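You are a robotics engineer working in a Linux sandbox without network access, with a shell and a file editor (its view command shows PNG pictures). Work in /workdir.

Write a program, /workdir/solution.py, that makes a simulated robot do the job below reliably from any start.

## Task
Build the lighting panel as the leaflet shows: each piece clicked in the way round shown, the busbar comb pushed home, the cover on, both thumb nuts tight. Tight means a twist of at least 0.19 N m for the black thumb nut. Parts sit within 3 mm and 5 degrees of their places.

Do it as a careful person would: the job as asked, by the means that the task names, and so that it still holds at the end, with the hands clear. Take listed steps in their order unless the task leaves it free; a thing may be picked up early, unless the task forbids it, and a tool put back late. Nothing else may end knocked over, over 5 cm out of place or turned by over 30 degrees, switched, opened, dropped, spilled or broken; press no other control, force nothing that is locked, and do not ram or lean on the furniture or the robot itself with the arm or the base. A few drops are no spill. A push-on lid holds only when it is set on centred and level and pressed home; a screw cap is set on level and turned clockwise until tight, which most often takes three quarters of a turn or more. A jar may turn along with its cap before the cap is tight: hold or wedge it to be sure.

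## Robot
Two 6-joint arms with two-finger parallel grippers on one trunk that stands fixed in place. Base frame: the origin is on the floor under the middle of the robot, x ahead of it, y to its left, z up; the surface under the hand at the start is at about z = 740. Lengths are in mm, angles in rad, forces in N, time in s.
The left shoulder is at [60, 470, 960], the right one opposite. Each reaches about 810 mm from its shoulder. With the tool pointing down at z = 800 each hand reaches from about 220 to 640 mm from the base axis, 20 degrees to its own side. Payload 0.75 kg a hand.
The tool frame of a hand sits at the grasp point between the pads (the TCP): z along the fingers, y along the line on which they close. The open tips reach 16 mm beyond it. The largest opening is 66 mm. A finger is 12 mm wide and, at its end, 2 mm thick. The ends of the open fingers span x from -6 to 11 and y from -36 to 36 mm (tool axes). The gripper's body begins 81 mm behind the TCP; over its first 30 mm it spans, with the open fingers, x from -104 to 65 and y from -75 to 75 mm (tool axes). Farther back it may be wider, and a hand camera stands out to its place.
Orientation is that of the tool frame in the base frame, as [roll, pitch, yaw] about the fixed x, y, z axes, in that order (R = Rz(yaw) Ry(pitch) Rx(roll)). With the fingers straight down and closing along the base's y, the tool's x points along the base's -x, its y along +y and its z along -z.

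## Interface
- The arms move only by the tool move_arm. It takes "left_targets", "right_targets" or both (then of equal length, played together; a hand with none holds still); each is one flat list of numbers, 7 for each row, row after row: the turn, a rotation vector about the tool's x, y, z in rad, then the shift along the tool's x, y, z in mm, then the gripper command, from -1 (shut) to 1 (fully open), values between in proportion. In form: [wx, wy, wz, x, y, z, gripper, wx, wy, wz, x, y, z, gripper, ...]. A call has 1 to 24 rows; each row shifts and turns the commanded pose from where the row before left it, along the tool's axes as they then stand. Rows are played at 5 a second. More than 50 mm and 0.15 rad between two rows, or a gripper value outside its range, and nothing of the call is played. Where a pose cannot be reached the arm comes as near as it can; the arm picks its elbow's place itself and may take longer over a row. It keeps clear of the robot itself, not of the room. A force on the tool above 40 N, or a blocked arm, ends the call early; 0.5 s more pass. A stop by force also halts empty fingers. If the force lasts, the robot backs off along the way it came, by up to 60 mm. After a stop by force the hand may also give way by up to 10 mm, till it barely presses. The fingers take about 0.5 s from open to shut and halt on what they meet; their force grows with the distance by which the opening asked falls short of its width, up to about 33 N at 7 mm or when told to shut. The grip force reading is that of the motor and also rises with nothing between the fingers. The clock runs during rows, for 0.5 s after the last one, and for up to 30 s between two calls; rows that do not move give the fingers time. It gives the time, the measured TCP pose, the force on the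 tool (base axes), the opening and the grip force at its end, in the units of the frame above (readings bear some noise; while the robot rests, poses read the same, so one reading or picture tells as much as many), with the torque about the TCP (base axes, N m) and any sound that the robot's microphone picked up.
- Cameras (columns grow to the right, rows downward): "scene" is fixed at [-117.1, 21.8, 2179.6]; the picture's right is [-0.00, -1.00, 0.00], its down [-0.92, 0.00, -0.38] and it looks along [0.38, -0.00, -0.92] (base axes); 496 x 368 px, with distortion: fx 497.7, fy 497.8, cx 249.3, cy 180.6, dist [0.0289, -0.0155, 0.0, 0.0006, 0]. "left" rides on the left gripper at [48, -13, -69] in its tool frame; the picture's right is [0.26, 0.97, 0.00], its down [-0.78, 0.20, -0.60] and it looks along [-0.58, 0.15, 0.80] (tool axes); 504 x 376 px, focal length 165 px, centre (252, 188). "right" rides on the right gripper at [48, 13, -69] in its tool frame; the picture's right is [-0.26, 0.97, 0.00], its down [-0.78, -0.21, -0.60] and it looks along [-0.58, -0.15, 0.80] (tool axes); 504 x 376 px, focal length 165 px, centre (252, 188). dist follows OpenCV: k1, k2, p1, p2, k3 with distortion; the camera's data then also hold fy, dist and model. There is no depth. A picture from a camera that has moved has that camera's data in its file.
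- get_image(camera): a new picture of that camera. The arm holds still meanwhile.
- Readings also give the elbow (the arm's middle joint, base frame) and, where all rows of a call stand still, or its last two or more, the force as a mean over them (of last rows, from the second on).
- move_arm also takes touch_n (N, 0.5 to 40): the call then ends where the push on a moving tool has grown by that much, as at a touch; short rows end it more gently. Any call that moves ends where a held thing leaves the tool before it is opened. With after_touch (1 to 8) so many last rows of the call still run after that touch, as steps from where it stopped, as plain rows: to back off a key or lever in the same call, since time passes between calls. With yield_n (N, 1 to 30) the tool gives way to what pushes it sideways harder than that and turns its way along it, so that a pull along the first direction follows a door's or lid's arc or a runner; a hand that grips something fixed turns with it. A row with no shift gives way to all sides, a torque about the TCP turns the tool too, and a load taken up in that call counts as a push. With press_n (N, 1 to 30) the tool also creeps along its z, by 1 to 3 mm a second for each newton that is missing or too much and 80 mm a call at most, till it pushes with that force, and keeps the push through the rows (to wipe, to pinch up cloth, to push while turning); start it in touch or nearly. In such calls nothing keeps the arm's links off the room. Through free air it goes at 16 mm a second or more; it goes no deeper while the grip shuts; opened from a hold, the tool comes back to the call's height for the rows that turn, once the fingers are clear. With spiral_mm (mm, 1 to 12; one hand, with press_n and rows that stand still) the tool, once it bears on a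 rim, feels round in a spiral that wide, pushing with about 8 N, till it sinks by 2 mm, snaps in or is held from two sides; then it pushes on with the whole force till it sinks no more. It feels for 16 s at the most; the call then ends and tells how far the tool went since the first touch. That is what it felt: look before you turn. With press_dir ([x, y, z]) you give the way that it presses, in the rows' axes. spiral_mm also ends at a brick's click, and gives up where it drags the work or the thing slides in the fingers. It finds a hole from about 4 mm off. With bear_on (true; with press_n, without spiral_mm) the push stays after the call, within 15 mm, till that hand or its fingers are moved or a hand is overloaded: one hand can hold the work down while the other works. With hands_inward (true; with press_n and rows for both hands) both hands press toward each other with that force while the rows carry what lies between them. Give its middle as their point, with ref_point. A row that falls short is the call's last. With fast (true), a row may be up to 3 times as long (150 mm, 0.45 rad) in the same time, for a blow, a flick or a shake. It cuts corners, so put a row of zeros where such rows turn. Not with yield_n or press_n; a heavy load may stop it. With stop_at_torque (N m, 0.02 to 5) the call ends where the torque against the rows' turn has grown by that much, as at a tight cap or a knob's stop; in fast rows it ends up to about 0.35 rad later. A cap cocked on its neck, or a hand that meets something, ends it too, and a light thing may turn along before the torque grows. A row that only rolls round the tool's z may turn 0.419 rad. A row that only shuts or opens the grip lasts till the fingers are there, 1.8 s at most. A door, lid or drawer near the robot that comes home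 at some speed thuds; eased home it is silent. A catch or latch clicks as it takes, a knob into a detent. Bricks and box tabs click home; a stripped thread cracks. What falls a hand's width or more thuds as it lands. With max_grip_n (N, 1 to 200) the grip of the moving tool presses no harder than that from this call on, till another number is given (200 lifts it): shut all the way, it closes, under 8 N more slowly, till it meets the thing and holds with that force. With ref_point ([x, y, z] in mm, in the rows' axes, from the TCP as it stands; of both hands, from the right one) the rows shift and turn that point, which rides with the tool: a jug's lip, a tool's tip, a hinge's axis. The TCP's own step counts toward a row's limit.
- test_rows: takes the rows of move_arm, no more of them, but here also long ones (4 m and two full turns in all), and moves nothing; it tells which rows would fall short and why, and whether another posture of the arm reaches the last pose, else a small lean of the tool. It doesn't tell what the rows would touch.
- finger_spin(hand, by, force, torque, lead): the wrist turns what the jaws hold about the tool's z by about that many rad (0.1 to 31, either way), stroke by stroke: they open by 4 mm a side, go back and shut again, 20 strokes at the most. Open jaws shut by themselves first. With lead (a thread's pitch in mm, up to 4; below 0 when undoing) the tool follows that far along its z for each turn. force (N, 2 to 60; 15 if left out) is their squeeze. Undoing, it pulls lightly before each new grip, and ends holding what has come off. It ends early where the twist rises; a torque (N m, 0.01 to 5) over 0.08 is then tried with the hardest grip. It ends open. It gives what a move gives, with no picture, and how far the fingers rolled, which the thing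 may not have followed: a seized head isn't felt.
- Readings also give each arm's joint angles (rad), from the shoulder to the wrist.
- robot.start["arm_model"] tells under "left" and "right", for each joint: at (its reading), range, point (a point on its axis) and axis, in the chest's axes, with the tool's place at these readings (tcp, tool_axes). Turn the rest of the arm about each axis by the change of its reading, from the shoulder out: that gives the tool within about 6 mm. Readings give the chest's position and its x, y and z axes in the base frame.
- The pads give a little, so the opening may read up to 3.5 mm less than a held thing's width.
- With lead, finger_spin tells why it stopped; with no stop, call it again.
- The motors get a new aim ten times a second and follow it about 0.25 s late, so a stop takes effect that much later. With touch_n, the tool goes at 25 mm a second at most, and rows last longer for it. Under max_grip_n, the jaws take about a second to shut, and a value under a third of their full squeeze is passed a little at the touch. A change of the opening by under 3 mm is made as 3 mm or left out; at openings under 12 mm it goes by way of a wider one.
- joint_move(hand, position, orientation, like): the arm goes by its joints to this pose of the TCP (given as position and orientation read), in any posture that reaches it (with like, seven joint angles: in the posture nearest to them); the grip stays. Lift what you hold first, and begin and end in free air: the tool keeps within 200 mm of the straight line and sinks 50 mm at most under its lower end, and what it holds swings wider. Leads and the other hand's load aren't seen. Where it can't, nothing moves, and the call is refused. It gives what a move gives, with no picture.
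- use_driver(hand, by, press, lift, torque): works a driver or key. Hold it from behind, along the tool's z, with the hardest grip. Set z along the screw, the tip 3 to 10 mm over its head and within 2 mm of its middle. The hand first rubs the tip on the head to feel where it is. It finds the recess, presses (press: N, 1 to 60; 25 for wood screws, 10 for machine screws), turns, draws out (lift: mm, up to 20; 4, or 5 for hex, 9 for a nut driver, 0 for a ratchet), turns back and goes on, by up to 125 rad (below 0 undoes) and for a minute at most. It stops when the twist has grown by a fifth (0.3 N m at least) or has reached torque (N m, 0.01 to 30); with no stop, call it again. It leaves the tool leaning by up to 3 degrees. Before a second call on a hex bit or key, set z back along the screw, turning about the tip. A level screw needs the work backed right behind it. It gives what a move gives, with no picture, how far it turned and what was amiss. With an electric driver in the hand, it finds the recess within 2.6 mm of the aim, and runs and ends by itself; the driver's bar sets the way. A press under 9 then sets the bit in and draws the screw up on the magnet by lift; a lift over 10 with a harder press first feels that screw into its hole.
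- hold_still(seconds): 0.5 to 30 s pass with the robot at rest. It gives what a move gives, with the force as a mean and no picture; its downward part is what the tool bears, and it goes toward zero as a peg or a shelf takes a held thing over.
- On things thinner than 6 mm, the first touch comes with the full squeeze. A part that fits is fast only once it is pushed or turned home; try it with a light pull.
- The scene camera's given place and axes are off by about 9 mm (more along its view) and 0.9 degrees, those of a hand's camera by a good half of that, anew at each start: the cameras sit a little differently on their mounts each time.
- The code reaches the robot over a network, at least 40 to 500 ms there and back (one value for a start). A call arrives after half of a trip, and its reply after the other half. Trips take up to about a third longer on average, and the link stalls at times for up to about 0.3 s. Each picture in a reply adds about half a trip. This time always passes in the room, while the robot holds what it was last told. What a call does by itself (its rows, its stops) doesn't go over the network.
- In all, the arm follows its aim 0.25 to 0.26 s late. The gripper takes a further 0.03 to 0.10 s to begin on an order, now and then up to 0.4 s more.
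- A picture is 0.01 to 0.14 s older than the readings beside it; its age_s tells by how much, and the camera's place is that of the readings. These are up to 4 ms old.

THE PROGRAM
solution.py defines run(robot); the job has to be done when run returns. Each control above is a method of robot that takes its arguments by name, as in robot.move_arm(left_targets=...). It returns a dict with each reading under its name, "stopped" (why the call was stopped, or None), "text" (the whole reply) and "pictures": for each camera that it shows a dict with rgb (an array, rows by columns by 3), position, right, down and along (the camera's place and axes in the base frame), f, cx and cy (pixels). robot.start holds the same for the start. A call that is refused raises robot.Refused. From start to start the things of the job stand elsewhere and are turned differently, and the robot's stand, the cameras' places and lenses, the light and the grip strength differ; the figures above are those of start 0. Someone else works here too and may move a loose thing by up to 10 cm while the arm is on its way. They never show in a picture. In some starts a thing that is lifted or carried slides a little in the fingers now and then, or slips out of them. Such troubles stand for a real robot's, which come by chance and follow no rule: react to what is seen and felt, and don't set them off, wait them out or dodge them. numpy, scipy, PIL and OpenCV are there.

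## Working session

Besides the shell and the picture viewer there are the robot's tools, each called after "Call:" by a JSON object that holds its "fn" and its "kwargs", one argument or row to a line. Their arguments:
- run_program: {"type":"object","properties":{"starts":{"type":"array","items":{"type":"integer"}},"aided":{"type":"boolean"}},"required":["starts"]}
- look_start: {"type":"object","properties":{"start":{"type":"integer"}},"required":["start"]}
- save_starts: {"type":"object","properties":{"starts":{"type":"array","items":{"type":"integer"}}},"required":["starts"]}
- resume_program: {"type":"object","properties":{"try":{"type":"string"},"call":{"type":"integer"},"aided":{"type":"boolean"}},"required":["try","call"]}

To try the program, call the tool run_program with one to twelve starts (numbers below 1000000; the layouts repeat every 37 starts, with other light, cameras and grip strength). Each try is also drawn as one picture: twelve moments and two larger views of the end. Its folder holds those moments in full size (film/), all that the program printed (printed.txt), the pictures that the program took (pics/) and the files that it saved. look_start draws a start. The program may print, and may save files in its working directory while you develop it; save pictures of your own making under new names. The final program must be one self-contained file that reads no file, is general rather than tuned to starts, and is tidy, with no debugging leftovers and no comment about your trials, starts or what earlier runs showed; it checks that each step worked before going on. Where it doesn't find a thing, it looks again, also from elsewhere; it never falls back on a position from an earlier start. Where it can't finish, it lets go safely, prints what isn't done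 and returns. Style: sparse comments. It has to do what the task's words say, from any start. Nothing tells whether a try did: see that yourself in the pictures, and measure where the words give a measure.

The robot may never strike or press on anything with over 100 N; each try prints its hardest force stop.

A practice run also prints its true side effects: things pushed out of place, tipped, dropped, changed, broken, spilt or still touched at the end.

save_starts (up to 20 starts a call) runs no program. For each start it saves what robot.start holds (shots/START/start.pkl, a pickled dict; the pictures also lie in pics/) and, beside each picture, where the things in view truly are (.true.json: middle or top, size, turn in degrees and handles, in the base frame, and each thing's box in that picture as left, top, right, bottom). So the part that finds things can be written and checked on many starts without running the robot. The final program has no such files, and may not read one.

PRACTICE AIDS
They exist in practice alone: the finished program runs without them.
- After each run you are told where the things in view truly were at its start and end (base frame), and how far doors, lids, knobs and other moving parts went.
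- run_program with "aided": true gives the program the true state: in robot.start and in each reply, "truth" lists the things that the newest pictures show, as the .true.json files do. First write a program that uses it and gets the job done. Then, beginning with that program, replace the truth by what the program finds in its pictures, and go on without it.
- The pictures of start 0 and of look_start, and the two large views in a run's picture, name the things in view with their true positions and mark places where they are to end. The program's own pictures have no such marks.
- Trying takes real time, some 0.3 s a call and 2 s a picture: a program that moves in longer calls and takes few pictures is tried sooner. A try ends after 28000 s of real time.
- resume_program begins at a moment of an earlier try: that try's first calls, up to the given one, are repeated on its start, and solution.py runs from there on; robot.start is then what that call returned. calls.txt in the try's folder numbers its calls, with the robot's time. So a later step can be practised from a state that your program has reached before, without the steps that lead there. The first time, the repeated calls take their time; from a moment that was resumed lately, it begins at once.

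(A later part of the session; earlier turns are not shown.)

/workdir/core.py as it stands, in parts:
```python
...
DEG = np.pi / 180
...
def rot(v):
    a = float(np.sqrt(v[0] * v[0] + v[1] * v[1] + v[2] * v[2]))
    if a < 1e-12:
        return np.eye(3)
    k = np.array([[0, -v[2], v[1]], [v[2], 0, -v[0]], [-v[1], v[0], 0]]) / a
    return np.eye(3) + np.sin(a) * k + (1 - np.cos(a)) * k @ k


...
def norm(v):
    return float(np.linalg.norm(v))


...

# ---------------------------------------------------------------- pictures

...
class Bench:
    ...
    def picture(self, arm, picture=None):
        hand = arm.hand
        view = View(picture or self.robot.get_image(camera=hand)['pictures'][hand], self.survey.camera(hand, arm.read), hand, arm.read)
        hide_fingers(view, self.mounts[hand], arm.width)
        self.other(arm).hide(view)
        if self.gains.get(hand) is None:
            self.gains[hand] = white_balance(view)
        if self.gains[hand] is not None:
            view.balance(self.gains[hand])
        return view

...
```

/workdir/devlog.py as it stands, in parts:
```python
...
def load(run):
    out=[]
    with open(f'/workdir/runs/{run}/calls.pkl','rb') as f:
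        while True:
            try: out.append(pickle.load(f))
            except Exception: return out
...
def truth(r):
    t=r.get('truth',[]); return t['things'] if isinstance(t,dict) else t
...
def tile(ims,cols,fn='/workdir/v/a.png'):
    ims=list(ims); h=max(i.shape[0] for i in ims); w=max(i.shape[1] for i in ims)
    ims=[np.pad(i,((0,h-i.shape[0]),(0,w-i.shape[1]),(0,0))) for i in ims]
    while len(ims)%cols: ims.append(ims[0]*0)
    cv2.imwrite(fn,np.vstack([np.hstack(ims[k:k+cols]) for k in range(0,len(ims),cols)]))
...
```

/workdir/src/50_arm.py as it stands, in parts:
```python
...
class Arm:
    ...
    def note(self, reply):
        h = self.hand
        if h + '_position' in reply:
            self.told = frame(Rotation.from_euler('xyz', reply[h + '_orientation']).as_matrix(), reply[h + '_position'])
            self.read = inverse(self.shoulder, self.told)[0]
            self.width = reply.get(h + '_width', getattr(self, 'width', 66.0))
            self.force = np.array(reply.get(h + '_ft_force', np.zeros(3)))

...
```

Call:
{"fn": "run_program", "kwargs": {
  "starts": [35,29,22,11,9,17,24,25],
  "aided": true
}}

```text
start 35: the program ran to its end; ended at 2685 s after 1312 calls; force stops 1, the hardest at 40 N; side effects: lb stop is still touched; picture: runs/052_start35/film.png
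truly, at the start (base frame, mm): busbar comb middle [287.0, 109.0, 748.0], turned -102.0 degrees; white panel cover middle [428.0, 470.0, 766.0], turned -97.0 degrees; blue neutral bar middle [584.0, 283.0, 748.0], turned -179.0 degrees; green earth bar middle [601.0, 435.0, 748.0], turned 98.0 degrees; red main switch middle [656.0, -321.0, 758.0], turned -141.0 degrees; black earth leakage trip middle [484.0, -278.0, 758.0], turned -72.0 degrees; green breaker middle [325.0, -196.0, 778.0], turned -85.0 degrees; green breaker middle [498.0, -95.0, 778.0], turned -115.0 degrees; yellow breaker middle [348.0, -271.0, 778.0], turned -101.0 degrees; blue breaker middle [388.0, -88.0, 778.0], turned -93.0 degrees; blue breaker middle [398.0, -152.0, 778.0], turned -96.0 degrees; grey time switch middle [650.0, -120.0, 758.0], turned 95.0 degrees; white blanking piece middle [590.0, 146.0, 749.0], turned 58.0 degrees; black end stop middle [245.0, -175.0, 745.0], turned 166.0 degrees; black thumb nut middle [616.0, -20.0, 748.0], turned -65.0 degrees; black thumb nut middle [450.0, -369.0, 748.0], turned 54.0 degrees
truly, at the end (base frame, mm): busbar comb middle [287.0, 109.0, 748.0], turned -102.0 degrees; white panel cover middle [428.0, 470.0, 766.0], turned -97.0 degrees; blue neutral bar middle [495.0, 183.0, 756.0], turned -90.0 degrees; green earth bar middle [495.0, 67.0, 756.0], turned -90.0 degrees; red main switch middle [425.0, 215.0, 784.0], turned -90.0 degrees; black earth leakage trip middle [425.0, 179.0, 784.0], turned -90.0 degrees; green breaker middle [425.0, 152.0, 784.0], turned -90.0 degrees; green breaker middle [425.0, 134.0, 784.0], turned -90.0 degrees; yellow breaker middle [425.0, 116.0, 784.0], turned -90.0 degrees; blue breaker middle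 [425.0, 98.0, 783.0], turned -90.0 degrees; blue breaker middle [425.0, 80.0, 783.0], turned -90.0 degrees; grey time switch middle [425.0, 53.0, 783.0], turned -90.0 degrees; white blanking piece middle [425.0, 26.0, 780.0], turned -90.0 degrees; black end stop middle [419.0, 12.0, 840.0], turned 90.0 degrees; black thumb nut middle [616.0, -20.0, 748.0], turned -65.0 degrees; black thumb nut middle [450.0, -369.0, 748.0], turned 54.0 degrees
Setback: the white blanking piece is not held as was thought.
Setback: the white blanking piece is not held as was thought.
Setback: the black end stop is not held as was thought.
Setback: the black end stop is not held as was thought.
Setback: the black end stop did not go in.
Setback: the black end stop did not go in.
Setback: the right arm was stopped: stopped in row 2 (right hand): the force on the tool passed its limit at 40 N (the readings are from after the stop); the commanded pose is now the measured one.
Setback: the black end stop is not held as was thought.
Setback: the black end stop is not held as was thought.
Setback: the black end stop is not held as was thought.
Setback: the black end stop did not go in.
Setback: the black end stop did not go in.
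Setback: the black end stop did not go in.
Setback: the black end stop did not go in.
FAILED all last):
. File "solution.py", line 13, in run
.   F.advance(); F.mend(); save(F.bench,'_%d'%F.step); nv=dump_views(nv)
.   ~~~~~~~~~^^
. File "/workdir/core.py", line 2542, in advance
.   raise Trouble('the %s could not be fitted' % kind.name)
core.Trouble: the black end stop could not be fitted

step 11 call 1312 cpu 229 wall 1686 MB 901

start 29: the program ran to its end; ended at 2160 s after 1073 calls; force stops 0; side effects: none; picture: runs/052_start29/film.png
truly, at the start (base frame, mm): busbar comb middle [400.0, 408.0, 748.0], turned 134.0 degrees; white panel cover middle [649.0, 611.0, 766.0], turned 110.0 degrees; blue neutral bar middle [638.0, 186.0, 748.0], turned 86.0 degrees; green earth bar middle [633.0, 362.0, 748.0], turned -76.0 degrees; red main switch middle [477.0, -264.0, 758.0], turned -105.0 degrees; black earth leakage trip middle [324.0, 29.0, 758.0], turned 9.0 degrees; green breaker middle [351.0, -156.0, 778.0], turned -89.0 degrees; green breaker middle [477.0, -77.0, 778.0], turned -84.0 degrees; yellow breaker middle [330.0, -239.0, 778.0], turned -96.0 degrees; blue breaker middle [436.0, -15.0, 778.0], turned -84.0 degrees; blue breaker middle [516.0, -154.0, 778.0], turned -93.0 degrees; grey time switch middle [646.0, -151.0, 758.0], turned 104.0 degrees; white blanking piece middle [667.0, -261.0, 749.0], turned -22.0 degrees; black end stop middle [596.0, -35.0, 745.0], turned 57.0 degrees; black thumb nut middle [649.0, 48.0, 748.0], turned 39.0 degrees; black thumb nut middle [496.0, -360.0, 748.0], turned 0.0 degrees
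truly, at the end (base frame, mm): white panel cover middle [475.0, 174.0, 790.0], turned -90.0 degrees; red main switch middle [475.0, 265.0, 784.0], turned -90.0 degrees; black earth leakage trip middle [475.0, 229.0, 784.0], turned -90.0 degrees; green breaker middle [475.0, 202.0, 784.0], turned -90.0 degrees; green breaker middle [475.0, 184.0, 784.0], turned -90.0 degrees; yellow breaker middle [475.0, 166.0, 784.0], turned -90.0 degrees; blue breaker middle [475.0, 148.0, 784.0], turned -90.0 degrees; blue breaker middle [475.0, 130.0, 784.0], turned -90.0 degrees; grey time switch middle [475.0, 103.0, 782.0], turned -90.0 degrees; black thumb nut middle [708.0, 60.0, 748.0], turned 40.0 degrees; black thumb nut middle [475.0, 304.0, 802.0], turned -154.0 degrees; leaflet middle [836.0, 183.0, 873.0], turned -90.0 degrees
Setback: the fingers missed the black thumb nut.
Setback: found no way to bring the black thumb nut.
Setback: found no way to bring the black thumb nut.
Setback: found no way to bring the black thumb nut.
FAILED ll last):
. File "solution.py", line 13, in run
.   F.advance(); F.mend(); save(F.bench,'_%d'%F.step); nv=dump_views(nv)
.   ~~~~~~~~~^^
. File "/workdir/core.py", line 2542, in advance
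.   raise Trouble('the %s could not be fitted' % kind.name)
core.Trouble: the black thumb nut could not be fitted

step 15 call 1073 cpu 260 wall 1328 MB 670

start 22: the program ran to its end; ended at 2356 s after 1219 calls; force stops 0; side effects: none; picture: runs/052_start22/film.png
truly, at the start (base frame, mm): busbar comb middle [562.0, -32.0, 748.0], turned 130.0 degrees; white panel cover middle [364.0, 178.0, 766.0], turned -81.0 degrees; blue neutral bar middle [632.0, 153.0, 748.0], turned 29.0 degrees; green earth bar middle [591.0, 287.0, 748.0], turned 57.0 degrees; red main switch middle [369.0, -683.0, 758.0], turned 20.0 degrees; black earth leakage trip middle [288.0, -354.0, 758.0], turned 71.0 degrees; green breaker middle [288.0, -496.0, 778.0], turned -90.0 degrees; green breaker middle [429.0, -405.0, 778.0], turned -100.0 degrees; yellow breaker middle [327.0, -590.0, 778.0], turned -68.0 degrees; blue breaker middle [314.0, -451.0, 778.0], turned -97.0 degrees; blue breaker middle [403.0, -495.0, 778.0], turned -88.0 degrees; grey time switch middle [570.0, -474.0, 758.0], turned 70.0 degrees; white blanking piece middle [596.0, -272.0, 749.0], turned 165.0 degrees; black end stop middle [700.0, -661.0, 745.0], turned 10.0 degrees; black thumb nut middle [474.0, -587.0, 748.0], turned 45.0 degrees; black thumb nut middle [580.0, -377.0, 748.0], turned 109.0 degrees
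truly, at the end (base frame, mm): busbar comb middle [383.0, -175.0, 762.0], turned -90.0 degrees; white panel cover middle [425.0, -175.0, 790.0], turned -90.0 degrees; green earth bar middle [495.0, -233.0, 756.0], turned -90.0 degrees; red main switch middle [425.0, -85.0, 784.0], turned -90.0 degrees; black earth leakage trip middle [425.0, -121.0, 784.0], turned -90.0 degrees; green breaker middle [425.0, -166.0, 784.0], turned -90.0 degrees; green breaker middle [425.0, -148.0, 784.0], turned -90.0 degrees; yellow breaker middle [425.0, -184.0, 784.0], turned -90.0 degrees; blue breaker middle [425.0, -220.0, 784.0], turned -90.0 degrees; blue breaker middle [425.0, -202.0, 784.0], turned -90.0 degrees; grey time switch middle [425.0, -247.0, 782.0], turned -90.0 degrees; white blanking piece middle [425.0, -274.0, 779.0], turned -90.0 degrees; black thumb nut middle [425.0, -46.0, 802.0], turned -45.0 degrees; black thumb nut middle [425.0, -304.0, 802.0], turned 65.0 degrees
Setback: the busbar comb is not as it was.
Setback: the white panel cover slipped.
step 16 call 1219 cpu 248 wall 1438 MB 723

start 11: the program ran to its end; ended at 2843 s after 1347 calls; force stops 0; side effects: none; picture: runs/052_start11/film.png
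truly, at the start (base frame, mm): busbar comb middle [285.0, 262.0, 748.0], turned 80.0 degrees; white panel cover middle [433.0, 582.0, 766.0], turned 87.0 degrees; blue neutral bar middle [628.0, 658.0, 748.0], turned 82.0 degrees; green earth bar middle [659.0, 437.0, 748.0], turned 177.0 degrees; red main switch middle [350.0, -250.0, 758.0], turned -107.0 degrees; black earth leakage trip middle [248.0, 72.0, 758.0], turned -165.0 degrees; green breaker middle [424.0, -152.0, 778.0], turned -100.0 degrees; green breaker middle [423.0, 26.0, 778.0], turned -76.0 degrees; yellow breaker middle [325.0, -125.0, 778.0], turned -84.0 degrees; blue breaker middle [294.0, -63.0, 778.0], turned -79.0 degrees; blue breaker middle [556.0, -87.0, 778.0], turned -66.0 degrees; grey time switch middle [586.0, 22.0, 758.0], turned 22.0 degrees; white blanking piece middle [581.0, -187.0, 749.0], turned 172.0 degrees; black end stop middle [541.0, 147.0, 745.0], turned 0.0 degrees; black thumb nut middle [438.0, -223.0, 748.0], turned -136.0 degrees; black thumb nut middle [607.0, 109.0, 748.0], turned -157.0 degrees
truly, at the end (base frame, mm): white panel cover middle [424.0, 225.0, 790.0], turned -90.0 degrees; red main switch middle [425.0, 315.0, 784.0], turned -90.0 degrees; black earth leakage trip middle [425.0, 279.0, 784.0], turned -90.0 degrees; green breaker middle [425.0, 234.0, 784.0], turned -90.0 degrees; green breaker middle [425.0, 252.0, 784.0], turned -90.0 degrees; yellow breaker middle [425.0, 216.0, 784.0], turned -90.0 degrees; blue breaker middle [425.0, 198.0, 784.0], turned -90.0 degrees; blue breaker middle [425.0, 180.0, 784.0], turned -90.0 degrees; grey time switch middle [425.0, 153.0, 782.0], turned -90.0 degrees; white blanking piece middle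 [425.0, 126.0, 779.0], turned -90.0 degrees; black thumb nut middle [425.0, 354.0, 802.0], turned 161.0 degrees; black thumb nut middle [425.0, 96.0, 802.0], turned 138.0 degrees
Setback: the green earth bar is not as it was.
Setback: the green breaker is not held as was thought.
Setback: the green breaker is not held as was thought.
Setback: the grey time switch is not as it was.
Setback: the black end stop is not held as was thought.
step 16 call 1347 cpu 299 wall 1734 MB 707

start 9: the program ran to its end; ended at 2131 s after 1231 calls; force stops 0; side effects: none; picture: runs/052_start9/film.png
truly, at the start (base frame, mm): busbar comb middle [278.0, 27.0, 748.0], turned 71.0 degrees; white panel cover middle [376.0, 348.0, 766.0], turned -84.0 degrees; blue neutral bar middle [610.0, 270.0, 748.0], turned 64.0 degrees; green earth bar middle [628.0, 384.0, 748.0], turned -59.0 degrees; red main switch middle [674.0, -344.0, 758.0], turned -116.0 degrees; black earth leakage trip middle [371.0, -452.0, 758.0], turned 110.0 degrees; green breaker middle [344.0, -312.0, 778.0], turned -97.0 degrees; green breaker middle [441.0, -222.0, 778.0], turned -55.0 degrees; yellow breaker middle [437.0, -365.0, 778.0], turned -97.0 degrees; blue breaker middle [325.0, -255.0, 778.0], turned -77.0 degrees; blue breaker middle [546.0, -326.0, 778.0], turned -71.0 degrees; grey time switch middle [586.0, 60.0, 758.0], turned 166.0 degrees; white blanking piece middle [495.0, -492.0, 749.0], turned -80.0 degrees; black end stop middle [594.0, -117.0, 745.0], turned 129.0 degrees; black thumb nut middle [530.0, -251.0, 748.0], turned -68.0 degrees; black thumb nut middle [585.0, -212.0, 748.0], turned 33.0 degrees
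truly, at the end (base frame, mm): white panel cover middle [424.0, 25.0, 790.0], turned -90.0 degrees; red main switch middle [425.0, 115.0, 784.0], turned -90.0 degrees; black earth leakage trip middle [425.0, 79.0, 784.0], turned -90.0 degrees; green breaker middle [425.0, 34.0, 784.0], turned -90.0 degrees; green breaker middle [425.0, 52.0, 784.0], turned -90.0 degrees; yellow breaker middle [425.0, 16.0, 784.0], turned -90.0 degrees; blue breaker middle [425.0, -20.0, 784.0], turned -90.0 degrees; blue breaker middle [425.0, -2.0, 784.0], turned -90.0 degrees; grey time switch middle [425.0, -47.0, 782.0], turned -90.0 degrees; white blanking piece middle [425.0, -74.0, 779.0], turned -90.0 degrees; black thumb nut middle [425.0, 154.0, 802.0], turned 160.0 degrees; black thumb nut middle [425.0, -104.0, 802.0], turned -86.0 degrees
Setback: the fingers missed the black end stop.
Setback: the left arm was stopped: out of reach.
Setback: the left arm was stopped: out of reach.
Setback: the left arm was stopped: out of reach.
step 16 call 1231 cpu 221 wall 1342 MB 675

start 17: the program ran to its end; ended at 2526 s after 1333 calls; force stops 0; side effects: none; picture: runs/052_start17/film.png
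truly, at the start (base frame, mm): busbar comb middle [584.0, 82.0, 748.0], turned 97.0 degrees; white panel cover middle [380.0, 402.0, 766.0], turned -179.0 degrees; blue neutral bar middle [661.0, 557.0, 748.0], turned -108.0 degrees; green earth bar middle [561.0, 325.0, 748.0], turned -84.0 degrees; red main switch middle [546.0, -283.0, 758.0], turned -92.0 degrees; black earth leakage trip middle [282.0, -1.0, 758.0], turned 45.0 degrees; green breaker middle [343.0, -205.0, 778.0], turned -87.0 degrees; green breaker middle [424.0, -111.0, 778.0], turned -86.0 degrees; yellow breaker middle [368.0, -306.0, 778.0], turned -110.0 degrees; blue breaker middle [292.0, -94.0, 778.0], turned -82.0 degrees; blue breaker middle [445.0, -231.0, 778.0], turned -97.0 degrees; grey time switch middle [595.0, -148.0, 758.0], turned 16.0 degrees; white blanking piece middle [317.0, 111.0, 774.0], turned 179.0 degrees; black end stop middle [587.0, -34.0, 745.0], turned -145.0 degrees; black thumb nut middle [659.0, -261.0, 748.0], turned 18.0 degrees; black thumb nut middle [458.0, -65.0, 748.0], turned 29.0 degrees
truly, at the end (base frame, mm): white panel cover middle [424.0, 126.0, 790.0], turned -90.0 degrees; red main switch middle [425.0, 215.0, 784.0], turned -90.0 degrees; black earth leakage trip middle [425.0, 179.0, 784.0], turned -90.0 degrees; green breaker middle [425.0, 134.0, 784.0], turned -90.0 degrees; green breaker middle [425.0, 152.0, 784.0], turned -90.0 degrees; yellow breaker middle [425.0, 116.0, 784.0], turned -90.0 degrees; blue breaker middle [425.0, 98.0, 784.0], turned -90.0 degrees; blue breaker middle [425.0, 80.0, 784.0], turned -90.0 degrees; grey time switch middle [425.0, 53.0, 782.0], turned -90.0 degrees; white blanking piece middle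 [425.0, 26.0, 779.0], turned -90.0 degrees; black thumb nut middle [425.0, -4.0, 802.0], turned -164.0 degrees; black thumb nut middle [425.0, 254.0, 802.0], turned -15.0 degrees
Setback: the grey time switch is not as it was.
Setback: the busbar comb is not as it was.
step 16 call 1333 cpu 157 wall 1411 MB 680

start 24: the program ran to its end; ended at 2169 s after 1239 calls; force stops 0; side effects: none; picture: runs/052_start24/film.png
truly, at the start (base frame, mm): busbar comb middle [268.0, 146.0, 748.0], turned 89.0 degrees; white panel cover middle [398.0, 448.0, 766.0], turned -94.0 degrees; blue neutral bar middle [569.0, 182.0, 748.0], turned -179.0 degrees; green earth bar middle [675.0, 390.0, 748.0], turned 126.0 degrees; red main switch middle [423.0, -322.0, 758.0], turned -6.0 degrees; black earth leakage trip middle [339.0, -68.0, 778.0], turned 103.0 degrees; green breaker middle [294.0, -217.0, 778.0], turned -88.0 degrees; green breaker middle [444.0, -84.0, 778.0], turned -119.0 degrees; yellow breaker middle [411.0, -251.0, 778.0], turned -95.0 degrees; blue breaker middle [315.0, -137.0, 778.0], turned -94.0 degrees; blue breaker middle [434.0, -159.0, 778.0], turned -115.0 degrees; grey time switch middle [571.0, -73.0, 758.0], turned -105.0 degrees; white blanking piece middle [544.0, -286.0, 749.0], turned 150.0 degrees; black end stop middle [571.0, 113.0, 745.0], turned -177.0 degrees; black thumb nut middle [631.0, -207.0, 748.0], turned -105.0 degrees; black thumb nut middle [523.0, -372.0, 748.0], turned 128.0 degrees
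truly, at the end (base frame, mm): white panel cover middle [426.0, 125.0, 790.0], turned -90.0 degrees; red main switch middle [425.0, 215.0, 784.0], turned -90.0 degrees; black earth leakage trip middle [425.0, 179.0, 784.0], turned -90.0 degrees; green breaker middle [425.0, 152.0, 784.0], turned -90.0 degrees; green breaker middle [425.0, 134.0, 784.0], turned -90.0 degrees; yellow breaker middle [425.0, 116.0, 784.0], turned -90.0 degrees; blue breaker middle [425.0, 98.0, 784.0], turned -90.0 degrees; blue breaker middle [425.0, 80.0, 784.0], turned -89.0 degrees; grey time switch middle [425.0, 53.0, 782.0], turned -90.0 degrees; white blanking piece middle [425.0, 26.0, 779.0], turned -90.0 degrees; black thumb nut middle [425.0, -4.0, 802.0], turned -95.0 degrees; black thumb nut middle [425.0, 254.0, 802.0], turned 7.0 degrees
step 16 call 1239 cpu 138 wall 1271 MB 669

start 25: the program ran to its end; ended at 360 s after 138 calls; force stops 0; side effects: lb earth is still touched; picture: runs/052_start25/film.png
truly, at the start (base frame, mm): busbar comb middle [254.0, 267.0, 748.0], turned 77.0 degrees; white panel cover middle [396.0, 519.0, 766.0], turned -98.0 degrees; blue neutral bar middle [590.0, 632.0, 748.0], turned -170.0 degrees; green earth bar middle [677.0, 533.0, 748.0], turned 177.0 degrees; red main switch middle [704.0, -150.0, 758.0], turned -11.0 degrees; black earth leakage trip middle [251.0, 89.0, 758.0], turned -114.0 degrees; green breaker middle [300.0, -202.0, 778.0], turned -68.0 degrees; green breaker middle [435.0, -103.0, 778.0], turned -74.0 degrees; yellow breaker middle [355.0, -261.0, 778.0], turned -100.0 degrees; blue breaker middle [316.0, -78.0, 778.0], turned -111.0 degrees; blue breaker middle [545.0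, -198.0, 778.0], turned -108.0 degrees; grey time switch middle [567.0, -94.0, 758.0], turned -155.0 degrees; white blanking piece middle [513.0, -408.0, 749.0], turned -107.0 degrees; black end stop middle [343.0, -384.0, 745.0], turned -120.0 degrees; black thumb nut middle [601.0, -295.0, 748.0], turned -86.0 degrees; black thumb nut middle [452.0, -236.0, 748.0], turned -134.0 degrees
truly, at the end (base frame, mm): busbar comb middle [254.0, 267.0, 748.0], turned 77.0 degrees; white panel cover middle [396.0, 519.0, 766.0], turned -98.0 degrees; blue neutral bar middle [495.0, 183.0, 756.0], turned 90.0 degrees; green earth bar middle [676.0, 534.0, 774.0], turned 177.0 degrees; red main switch middle [704.0, -150.0, 758.0], turned -11.0 degrees; black earth leakage trip middle [251.0, 89.0, 758.0], turned -114.0 degrees; green breaker middle [300.0, -202.0, 778.0], turned -68.0 degrees; green breaker middle [435.0, -103.0, 778.0], turned -74.0 degrees; yellow breaker middle [355.0, -261.0, 778.0], turned -100.0 degrees; blue breaker middle [316.0, -78.0, 778.0], turned -111.0 degrees; blue breaker middle [545.0, -198.0, 778.0], turned -108.0 degrees; grey time switch middle [567.0, -94.0, 758.0], turned -155.0 degrees; white blanking piece middle [513.0, -408.0, 749.0], turned -107.0 degrees; black end stop middle [343.0, -384.0, 745.0], turned -120.0 degrees; black thumb nut middle [601.0, -295.0, 748.0], turned -86.0 degrees; black thumb nut middle [452.0, -236.0, 748.0], turned -134.0 degrees
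Setback: no free way for the left arm.
Setback: no free way for the left arm.
Setback: no free way for the left arm.
Setback: no free way for the left arm.
Setback: no free way for the left arm.
Setback: no free way for the left arm.
Setback: no free way for the left arm.
FAILED ll last):
. File "solution.py", line 13, in run
.   F.advance(); F.mend(); save(F.bench,'_%d'%F.step); nv=dump_views(nv)
.   ~~~~~~~~~^^
. File "/workdir/core.py", line 2542, in advance
.   raise Trouble('the %s could not be fitted' % kind.name)
core.Trouble: the green earth bar could not be fitted

step 1 call 138 cpu 44 wall 268 MB 438
```

```bash
cd /workdir; cat src/30_parts.py; tail -50 runs/052_start25/log.txt | cut -c1-170 | head -36
```

```text
# ---------------------------------------------------------------- the kit
# Frame of each part as it is fitted: x along the rail, y away from the robot, z up from its foot.

WHITE, SLATE, STEEL, BLACK, GREY = (232, 219, 192), (104, 100, 93), (220, 209, 190), (62, 59, 53), (122, 118, 109)
RED, YELLOW, GREEN, BLUE = (197, 60, 48), (239, 182, 45), (68, 146, 72), (66, 100, 172)
BRASS, CREAM, COPPER = (185, 140, 50), (222, 196, 146), (185, 100, 48)
BOTH = (-1, 1)
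HALF_TURN = frame(rot(Z * np.pi))


def walls(x0, x1, y0, y1, t, z0, z1, colour):
    return [(x0, x1, y0, y0 + t, z0, z1, colour), (x0, x1, y1 - t, y1, z0, z1, colour),
            (x0, x0 + t, y0 + t, y1 - t, z0, z1, colour), (x1 - t, x1, y0 + t, y1 - t, z0, z1, colour)]


def base_shape():
    shelf = (125, 120, 113)
    boxes = [(-141, 141, -96, 96, 0, 3, SLATE), *walls(-143, 143, -98, 98, 3, 0, 22, SLATE),
             *walls(-107.4, -8.6, 57.3, 82.7, 4.3, 3, 7.7, BLUE), *walls(8.6, 107.4, 57.3, 82.7, 4.3, 3, 7.7, GREEN),
             (-108.2, 108.2, 42.5, 56, 3, 3.2, WHITE), (-60.2, 60.2, -81.2, -42.9, 3, 14, shelf),
             (-108.2, 120.3, -12.5, 12.5, 3, 4, STEEL), (-116.7, -108.2, -25.6, 25.6, 3, 39, SLATE)]
    for s in BOTH:
        boxes += [(s * 54.3, s * 60.2, -69.3, -43, 14, 19, shelf), (-108.2, 120.3, s * 12.5, s * 17.5, 9.5, 10.5, STEEL),
                  (-108.2, 120.3, s * 12.5, s * 13.5, 3, 9.5, STEEL)]
    rounds = [c for s in BOTH for c in ((s * 128.6, 0, 7.2, 3, 51, SLATE), (s * 128.6, 0, 2.4, 51, 68.5, STEEL))]
    return Shape(boxes, rounds + [(s * 123.8, t * 78.9, 2.5, 4, 4.4, (170, 170, 170)) for s in BOTH for t in BOTH])


def saddle(w, y, z, colour):
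    """A body with a slot for the rail."""
    return [(-w, w, -y, y, 5.4, z, colour)] + [(-w, w, s * 17.9, s * y, 0, 5.4, colour) for s in BOTH]


def module(w, lever=None, colour=None, boxes=(), rounds=(), y=41):
    boxes = saddle(w, y, 44, WHITE) + [(-w, w, -22.5, 22.5, 44, 68, WHITE), *boxes]
    if lever:
        boxes += [(*lever, -17.6, -7.6, 68, 76.6, colour), (0.5 - w, w - 0.5, 13.6, 21, 68, 68.2, colour),
                  (lever[0] - 0.5, lever[1] + 0.5, -16, 0.5, 68, 68.2, BLACK)]
    if y > 40:
        rounds = [(x, s * 32, 3.8, 44, 44.2, (85, 80, 72)) for x in ((-9, 9) if w > 10 else (0,)) for s in BOTH] + list(rounds)
    return Shape(boxes, rounds)


def cover_shape():
    boxes = walls(-143, 143, -98, 98, 3, 0, 29, WHITE) + [(-49, 49, -63.6, -48.4, 32, 51.6, GREY)]
    for s in BOTH:
        boxes += [(-143, 143, s * 23.3, s * 98, 29, 32, WHITE), (s * 108.6, s * 143, -23.3, 23.3, 29, 32, WHITE)]
    return Shape(boxes, [(s * 128.6, 0, 3.6, 32, 32.1, (50, 40, 30)) for s in BOTH])


BASE = base_shape()
FLAT, ON_SIDE, ON_END = [np.eye(3)], [rot(Y * s * np.pi / 2) for s in BOTH], [rot(X * s * np.pi / 2) for s in BOTH]


class Kind:
    """A sort of part. Each of its faces is (middle, closing axis, half sizes of the face pair's box, penalty)."""

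    def __init__(self, name, shape, faces, rests, turns=1, rise=20, lean=50, clarity=0.48):
        self.name, self.shape, self.faces, self.rests, self.clarity = name, shape, faces, rests, clarity
        self.rise, self.lean = rise, lean * DEG
        self.skin = skin(shape, max(12, shape.radius / 7))
        self.flesh = np.vstack([self.skin, *(shape.lo + (shape.hi - shape.lo) * (0.25 + 0.5 * corner) for corner in CORNERS)])
        self.turns = [frame(rot(Z * 2 * np.pi * k / turns)) for k in range(turns)]

    def resting(self, R, xy, level=TABLE):
        low = ((self.shape.lo[:, None] + CORNERS * (self.shape.hi - self.shape.lo)[:, None]) @ R[2]).min()
        return frame(R, np.r_[xy[:2] - (R @ self.shape.centre)[:2], level - low])


def rail_kind(name, w, y=41, turns=1, **looks):
    faces = [((0, 0, 56), 1, (w, 22.5, 12), 0.0), ((0, 0, 30), 0, (w, y, 28), 0.5)]
    faces += [((0, s * (y + 22.5) / 2, 22), 2, (w, (y - 22.5) / 2, 22), 1.5) for s in BOTH]
    return Kind(name, module(w, y=y, **looks), faces, FLAT + ON_SIDE, turns, clarity=0.38 if w < 10 and y > 40 else 0.48)


def breaker(name, colour):
    return rail_kind(name, 8.9, lever=(-6.4, 6.4), colour=colour)


def bar(name, colour):
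    shape = Shape([(-45, 45, -8, 8, 0, 18, colour), (-42, 42, -4, 4, 18, 26, BRASS)],
                  [(x, 0, 3, 26, 26.2, (85, 80, 72)) for x in range(-35, 36, 10)])
    faces = [((x, 0, 11.5), 1, (20, 8, 6.8), abs(x) / 40) for x in (-22, 0, 22)]
    faces += [((x, 0, 13), 2, (15, 8, 13), 0.2) for x in (-24, 24)]
    return Kind(name, shape, faces, FLAT + ON_END, 2, clarity=0.4)


MAIN = rail_kind('red main switch', 17.9, lever=(-15.6, 15.6), colour=RED)
TRIP = rail_kind('black earth leakage trip', 17.9, lever=(-15.5, 1.6), colour=BLACK, rounds=[(10, -11.4, 3.5, 68, 71, YELLOW)])
TIMER = rail_kind('grey time switch', 17.9, boxes=[(-17.4, 17.4, 13.6, 21, 68, 68.2, (165, 160, 150))],
                  rounds=[(0, -9, 11.5, 68, 72.5, (150, 142, 128)), (0, -9, 9.3, 72.5, 72.8, WHITE)])
BLANK = rail_kind('white blanking piece', 8.9, y=32, turns=2)
GREEN_BREAKER, YELLOW_BREAKER = breaker('green breaker', GREEN), breaker('yellow breaker', YELLOW)
BLUE_BREAKER = breaker('blue breaker', BLUE)
NEUTRAL, EARTH = bar('blue neutral bar', BLUE), bar('green earth bar', GREEN)
STOP = Kind('black end stop', Shape(saddle(4.8, 25.7, 35.7, BLACK)),
            [((0, 0, 25.7), 1, (5, 25.7, 10), 0.0), ((0, 0, 22), 0, (4.8, 26, 14), 0.5), ((0, 0, 20.5), 2, (5, 12, 15.1), 1.0)]
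            + [((0, s * 21.5, 17.85), 2, (5, 8, 17.85), 1.5) for s in BOTH],
            FLAT + ON_SIDE, 2)
COMB = Kind('busbar comb', Shape([(-53.5, 53.5, -13, 0.6, 0, 16.5, CREAM)]
                                 + [(x - 2.4, x + 2.4, 0.6, 12.2, 8, 10.8, COPPER) for x in range(-45, 46, 18)]),
            [((x, -6.2, 12.5), 1, (9, 6.8, 4), abs(x) / 30) for x in (-36, 0, 36)]
            + [((x, -6.2, z), axis, (9, 6.8, h), 3.0) for x in (-36, 36) for z, axis, h in ((4, 1, 4), (8.25, 2, 8.25))], FLAT, clarity=0.38)
COVER = Kind('white panel cover', cover_shape(), [((0, -56, 42), 1, (20, 8, 10), 0.0)], FLAT, rise=50)
NUT = Kind('black thumb nut', Shape([], [(0, 0, 12.3, 6.4, 17, BLACK), (0, 0, 7.3, 0, 6.4, BLACK),
                                         *[(0, 0, 3, z, z + 0.1, (9, 9, 8)) for z in (-0.1, 17)]]),
           [((0, 0, 10), 1, (12, 12.8, 7), 0.0), ((0, 0, 11.5), 0, (12.8, 12, 5.5), 2.0)], FLAT, 24, lean=11, clarity=0.45)

RAIL = [(MAIN, -90), (TRIP, -54), (GREEN_BREAKER, -27), (GREEN_BREAKER, -9), (YELLOW_BREAKER, 9), (BLUE_BREAKER, 27),
        (BLUE_BREAKER, 45), (TIMER, 72), (BLANK, 99), (STOP, 113)]
STEPS = [(NEUTRAL, (-58, 70, 3)), (EARTH, (58, 70, 3)), *[(kind, (x, 0, 5.1)) for kind, x in RAIL],
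         (COMB, (0, -41.6, 14)), (COVER, (0, 0, 22)), (NUT, (-128.6, 0, 54)), (NUT, (128.6, 0, 54))]
COMB_WAY = Y * -19.4


  fitL 384 cost 0.18 call 114 tilt 1.32 room 75.95
   wide 32.18 32.91
   held 0.44 0.44 0.44 [-0.7  0.1  0.2 -0.5  2.4  0.2] 15.0 inf
   panel 0.48 [ 0.5 -0.6 -0.3  0.3  0.2 -0. ] miss [-0.5 -2.4 18.5 -2.2 -0.7  0.1]
   hover [0 0 9] [-0.  -0.6  8.1 -0.4  0.3 -0.2]
   wide 36.07 36.8
   held 0.45 0.46 0.45 [ 0.4  0.  -0.1  0.1 -1.5 -0. ] 15.0 inf
   panel 0.44 [ 0.6 -0.6 -0.   0.3  0.1  0. ] miss [ 0.  -0.   7.6  1.1  0.4 -0.2]
   hover [0.  0.  7.8] [-0.6 -0.4  6.7 -0.1  0.1 -0.2]
   nudged [-0.1 -0.7  1.4 -0.4  0.2 -0.2]
   bear 1.5 [ 0.   0.  -3.6] [-0.3 -0.2  0.2 -0.   0.1 -0.2] [ 0.1 -0.3 13.3]
   bear 8 [-0.3 -0.2  0.2] [-0.5 -0.3  0.3 -0.2  0.1 -0.2] [-3.5  1.6 13.7]
   bear 15 [-0.5 -0.3  0.3] [-0.6 -0.2  0.3 -0.1  0.2 -0.1] [ 2.8 -1.6 19.9]
   bear 20 [-0.6 -0.2  0.3] [-0.9 -0.4 -0.7 -0.1  0.2 -0.1] [ 2.3 -2.8 24.2]
 == step 1 green earth bar call 128 view 8 cpu 40
  takeL passR passL fitL 243 cost 10.5 call 128 tilt 15.0 room 48.27
   look 0.51 [1651.5    0.7    0.7    1. ] [ 0.2  0.2 -0.7  0.  -0.   0.1] inf
   near 15 [ 0.8 -0.9 -0.6  0.1  0.2 -0.1] [0. 0. 0. 0. 0. 0.]
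   in width 25.0 26.0
   held 0.59 0.59 0.59 [ 0.9  0.4 -0.7  0.3 -0.6  0.6] 25.0 inf
  passR passL fitL 343 cost 9.55 call 138 tilt 44.59 room 59.49
  trouble at call 138
Setback: no free way for the left arm.
  passR passL fitL 347 cost 9.6 call 138 tilt 52.09 room 55.47
  trouble at call 138
Setback: no free way for the left arm.
  passR passL fitL 351 cost 9.71 call 138 tilt 59.59 room 56.5
  trouble at call 138
Setback: no free way for the left arm.
  passR passL fitL 339 cost 9.74 call 138 tilt 37.1 room 68.41
  trouble at call 138
Setback: no free way for the left arm.
  passR passL fitL 341 cost 9.81 call 138 tilt 44.59 room 60.2
  trouble at call 138
Setback: no free way for the left arm.
  passR passL fitL 345 cost 9.86 call 138 tilt 52.09 room 55.81
```

View /workdir/runs/052_start25/film.png

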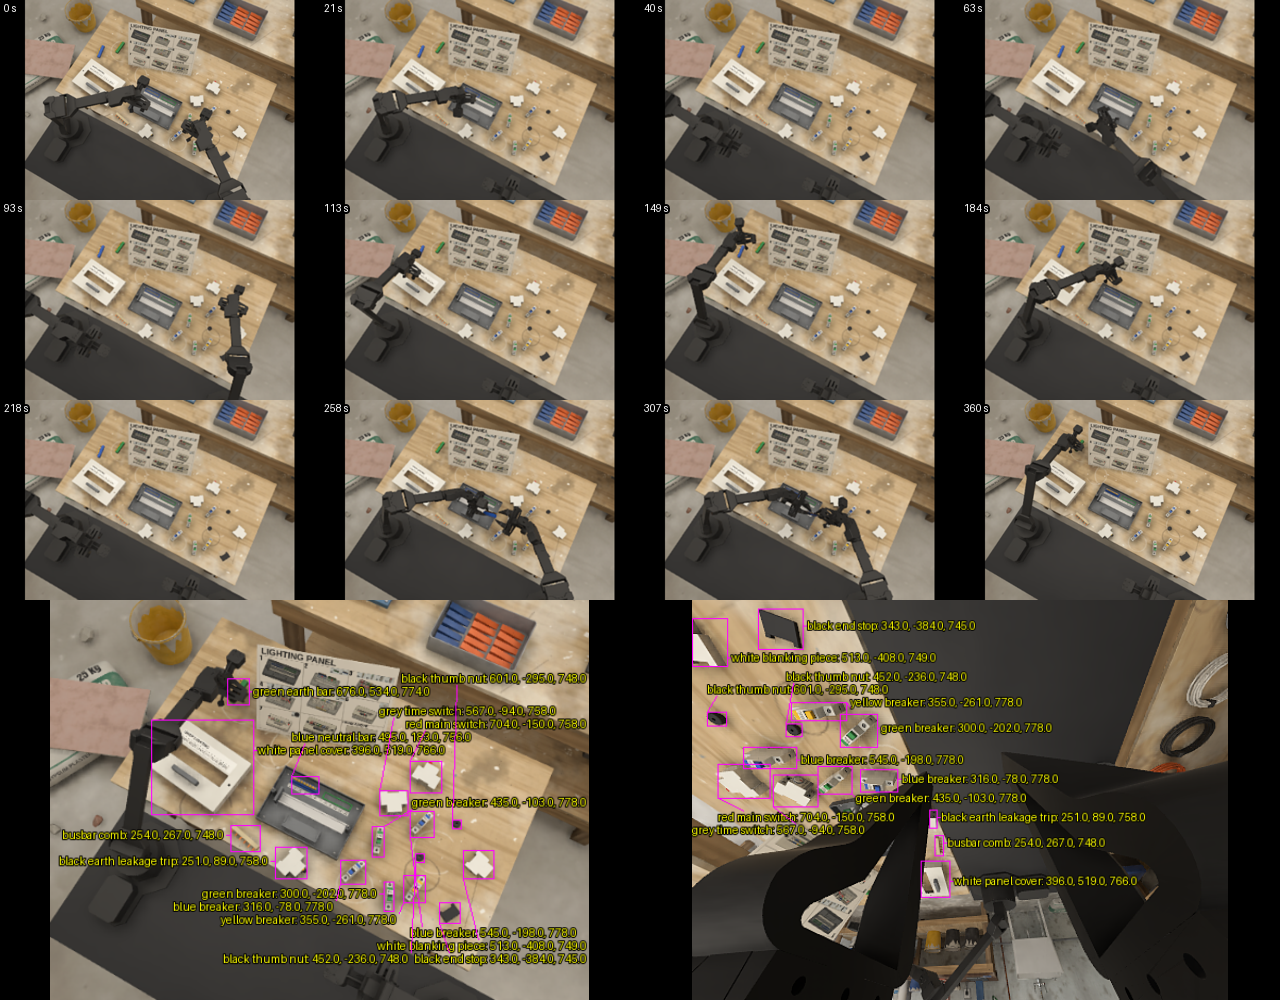

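```bash
cd /workdir && export OMP_NUM_THREADS=1 OPENBLAS_NUM_THREADS=1; cat tools/replay.py tools/vw.py; ls runs/052_start25/views runs/052_start25/pics | tr '\n' ' '; cd tools; python vw.py 052_start25 0.6 2 1 3 5 8
```

```text
import os; os.environ['OMP_NUM_THREADS']=os.environ['OPENBLAS_NUM_THREADS']='1'
import sys; sys.path.insert(0,'/workdir')
from core import *
from devlog import *
import glob
class End(BaseException): pass
class Replay:
    class Refused(Exception): pass
    def __init__(s,run,n,until,off=0):
        s.c=load(run); s.n=n; s.until=until; s.start=s.c[0][2]; s.off=off
    def __getattr__(s,name):
        if name.startswith('__'): raise AttributeError(name)
        def call(**k):
            if s.n>=s.until or s.n+1-s.off>=len(s.c): raise End()
            s.n+=1; nm,kk,r=s.c[s.n-s.off]
            if nm!=name: print('DIVERGED',s.n,nm,name); raise End()
            return r
        return call
def replay(run,until,off=0):
    ns=sorted(int(os.path.basename(f)[6:10]) for f in glob.glob(f'/workdir/runs/{run}/state_*.pkl')); n=max(k for k in ns if k<=until)
    r=Replay(run,n,until,off); F=fitter(r,run,n)
    try:
        while F.step<16: F.advance(); F.mend()
    except End: pass
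    except Trouble as t: print('T',t)
    return F
import sys,cv2; sys.path.insert(0,'/workdir')
from devlog import tile
run=sys.argv[1]; s=float(sys.argv[2]); cols=int(sys.argv[3])
tile([cv2.putText(cv2.resize(cv2.imread(f'/workdir/runs/{run}/views/{int(i):03d}.jpg'),None,fx=s,fy=s,interpolation=cv2.INTER_AREA),i,(5,20),0,.7,(0,255,255),2) for i in sys.argv[4:]],cols)
runs/052_start25/pics: 000_left.json 000_left.png 000_right.json 000_right.png 000_scene.json 000_scene.png 006_left.json 006_left.png 009_left.json 009_left.png 013_left.json 013_left.png 016_left.json 016_left.png 020_left.json 020_left.png 024_right.json 024_right.png 027_right.json 027_right.png 031_right.json 031_right.png 035_right.json 035_right.png 041_right.json 041_right.png 044_right.json 044_right.png 050_left.json 050_left.png 054_left.json 054_left.png 058_right.json 058_right.png 061_right.json 061_right.png 063_right.json 063_right.png 070_left.json 070_left.png 075_right.json 075_right.png 078_right.json 078_right.png 083_left.json 083_left.png 085_left.json 085_left.png 089_left.json 089_left.png 093_right.json 093_right.png 095_right.json 095_right.png 100_left.json 100_left.png 107_left.json 107_left.png 111_left.json 111_left.png 130_right.json 130_right.png 132_right.json 132_right.png 145_left.json 145_left.png 147_left.json 147_left.png 150_left.json 150_left.png 164_left.json 164_left.png 171_left.json 171_left.png  runs/052_start25/views: 000.jpg 001.jpg 002.jpg 003.jpg 004.jpg 005.jpg 006.jpg 007.jpg 008.jpg 009.jpg 
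```

View /workdir/v/a.png

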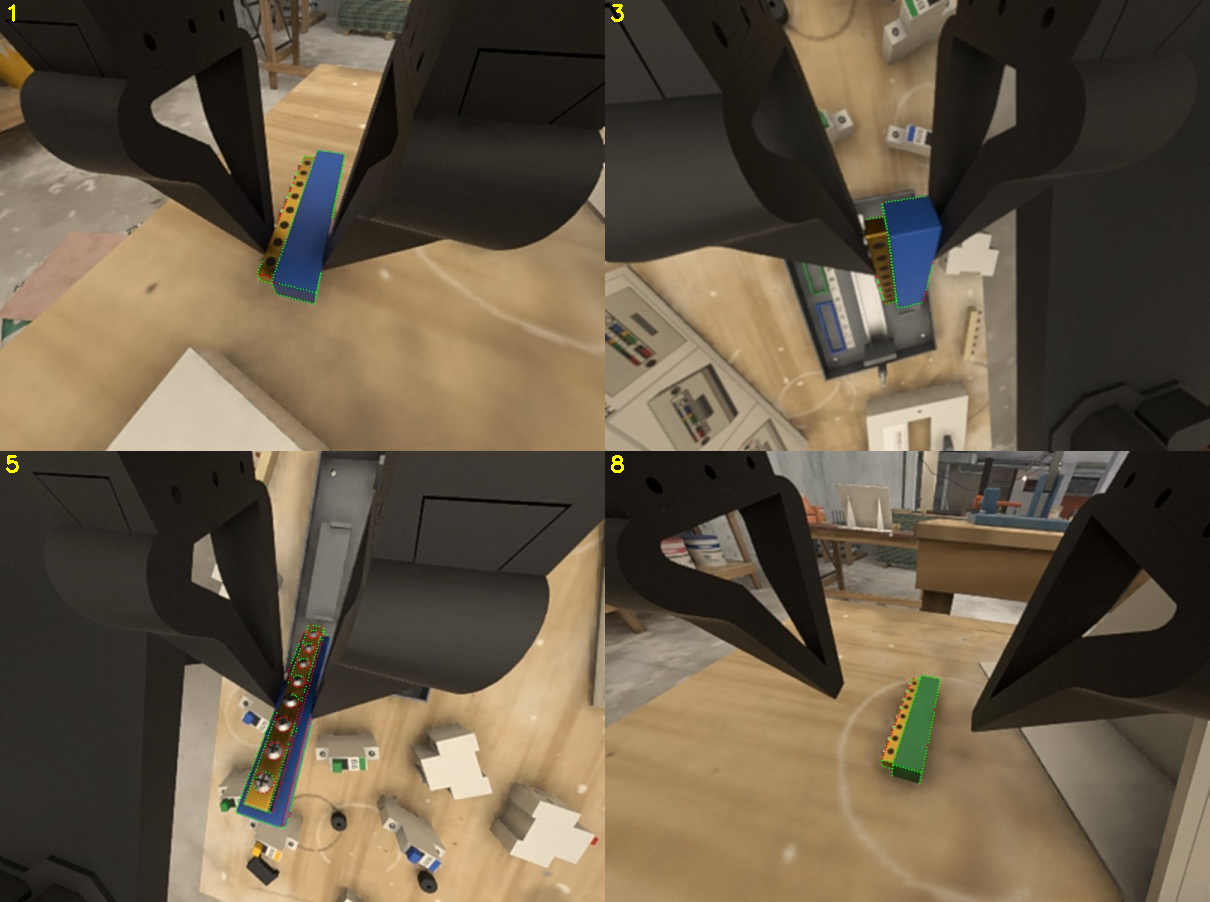

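```bash
cd /workdir && export OMP_NUM_THREADS=1 OPENBLAS_NUM_THREADS=1; cat > tools/sides.py <<'E'
from replay import *
# close views of a part from its +y and -y side, by the truth's yaw
name=sys.argv[1]; best={}
for run in sys.argv[2:]:
    c=load(run)
    for i,(nm,k,r) in enumerate(c):
        if nm!='get_image': continue
        p=r['pictures'][k['camera']]
        for t in truth(r):
            if name in t['name'] and abs(t['tilt'])<5 and t['centre'][2]<790:
                R=rot(Z*t['yaw']*DEG); d=np.array(p['position'])-t['centre']; loc=R.T@d; n=norm(d)
                v=np.array([p['right'],p['down'],p['along']])@-d; px=v[:2]/v[2]*p['f']+[p['cx'],p['cy']]
                if v[2]>0 and 40<px[0]<464 and 40<px[1]<336:
                    best.setdefault(np.sign(loc[1]),[]).append((abs(loc[1])/n/n,run,i,px,p['rgb']))
ims=[]
for s in (-1,1):
    for sc,run,i,px,rgb in sorted(best.get(s,[]),key=lambda b:-b[0])[:24:4]:
        x,y=px.astype(int); im=cv2.resize(np.uint8(rgb)[y-40:y+40,x-40:x+40,::-1],None,fx=2.5,fy=2.5,interpolation=cv2.INTER_CUBIC)
        ims.append(cv2.putText(im[::-1,::-1].copy(),'%+d %s %d'%(s,run[-2:],i),(3,14),0,.5,(0,255,255),1))
tile(ims,6)
E
cd tools; python sides.py "earth bar" 052_start9 052_start24 052_start22
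```

```text
(no output)
```

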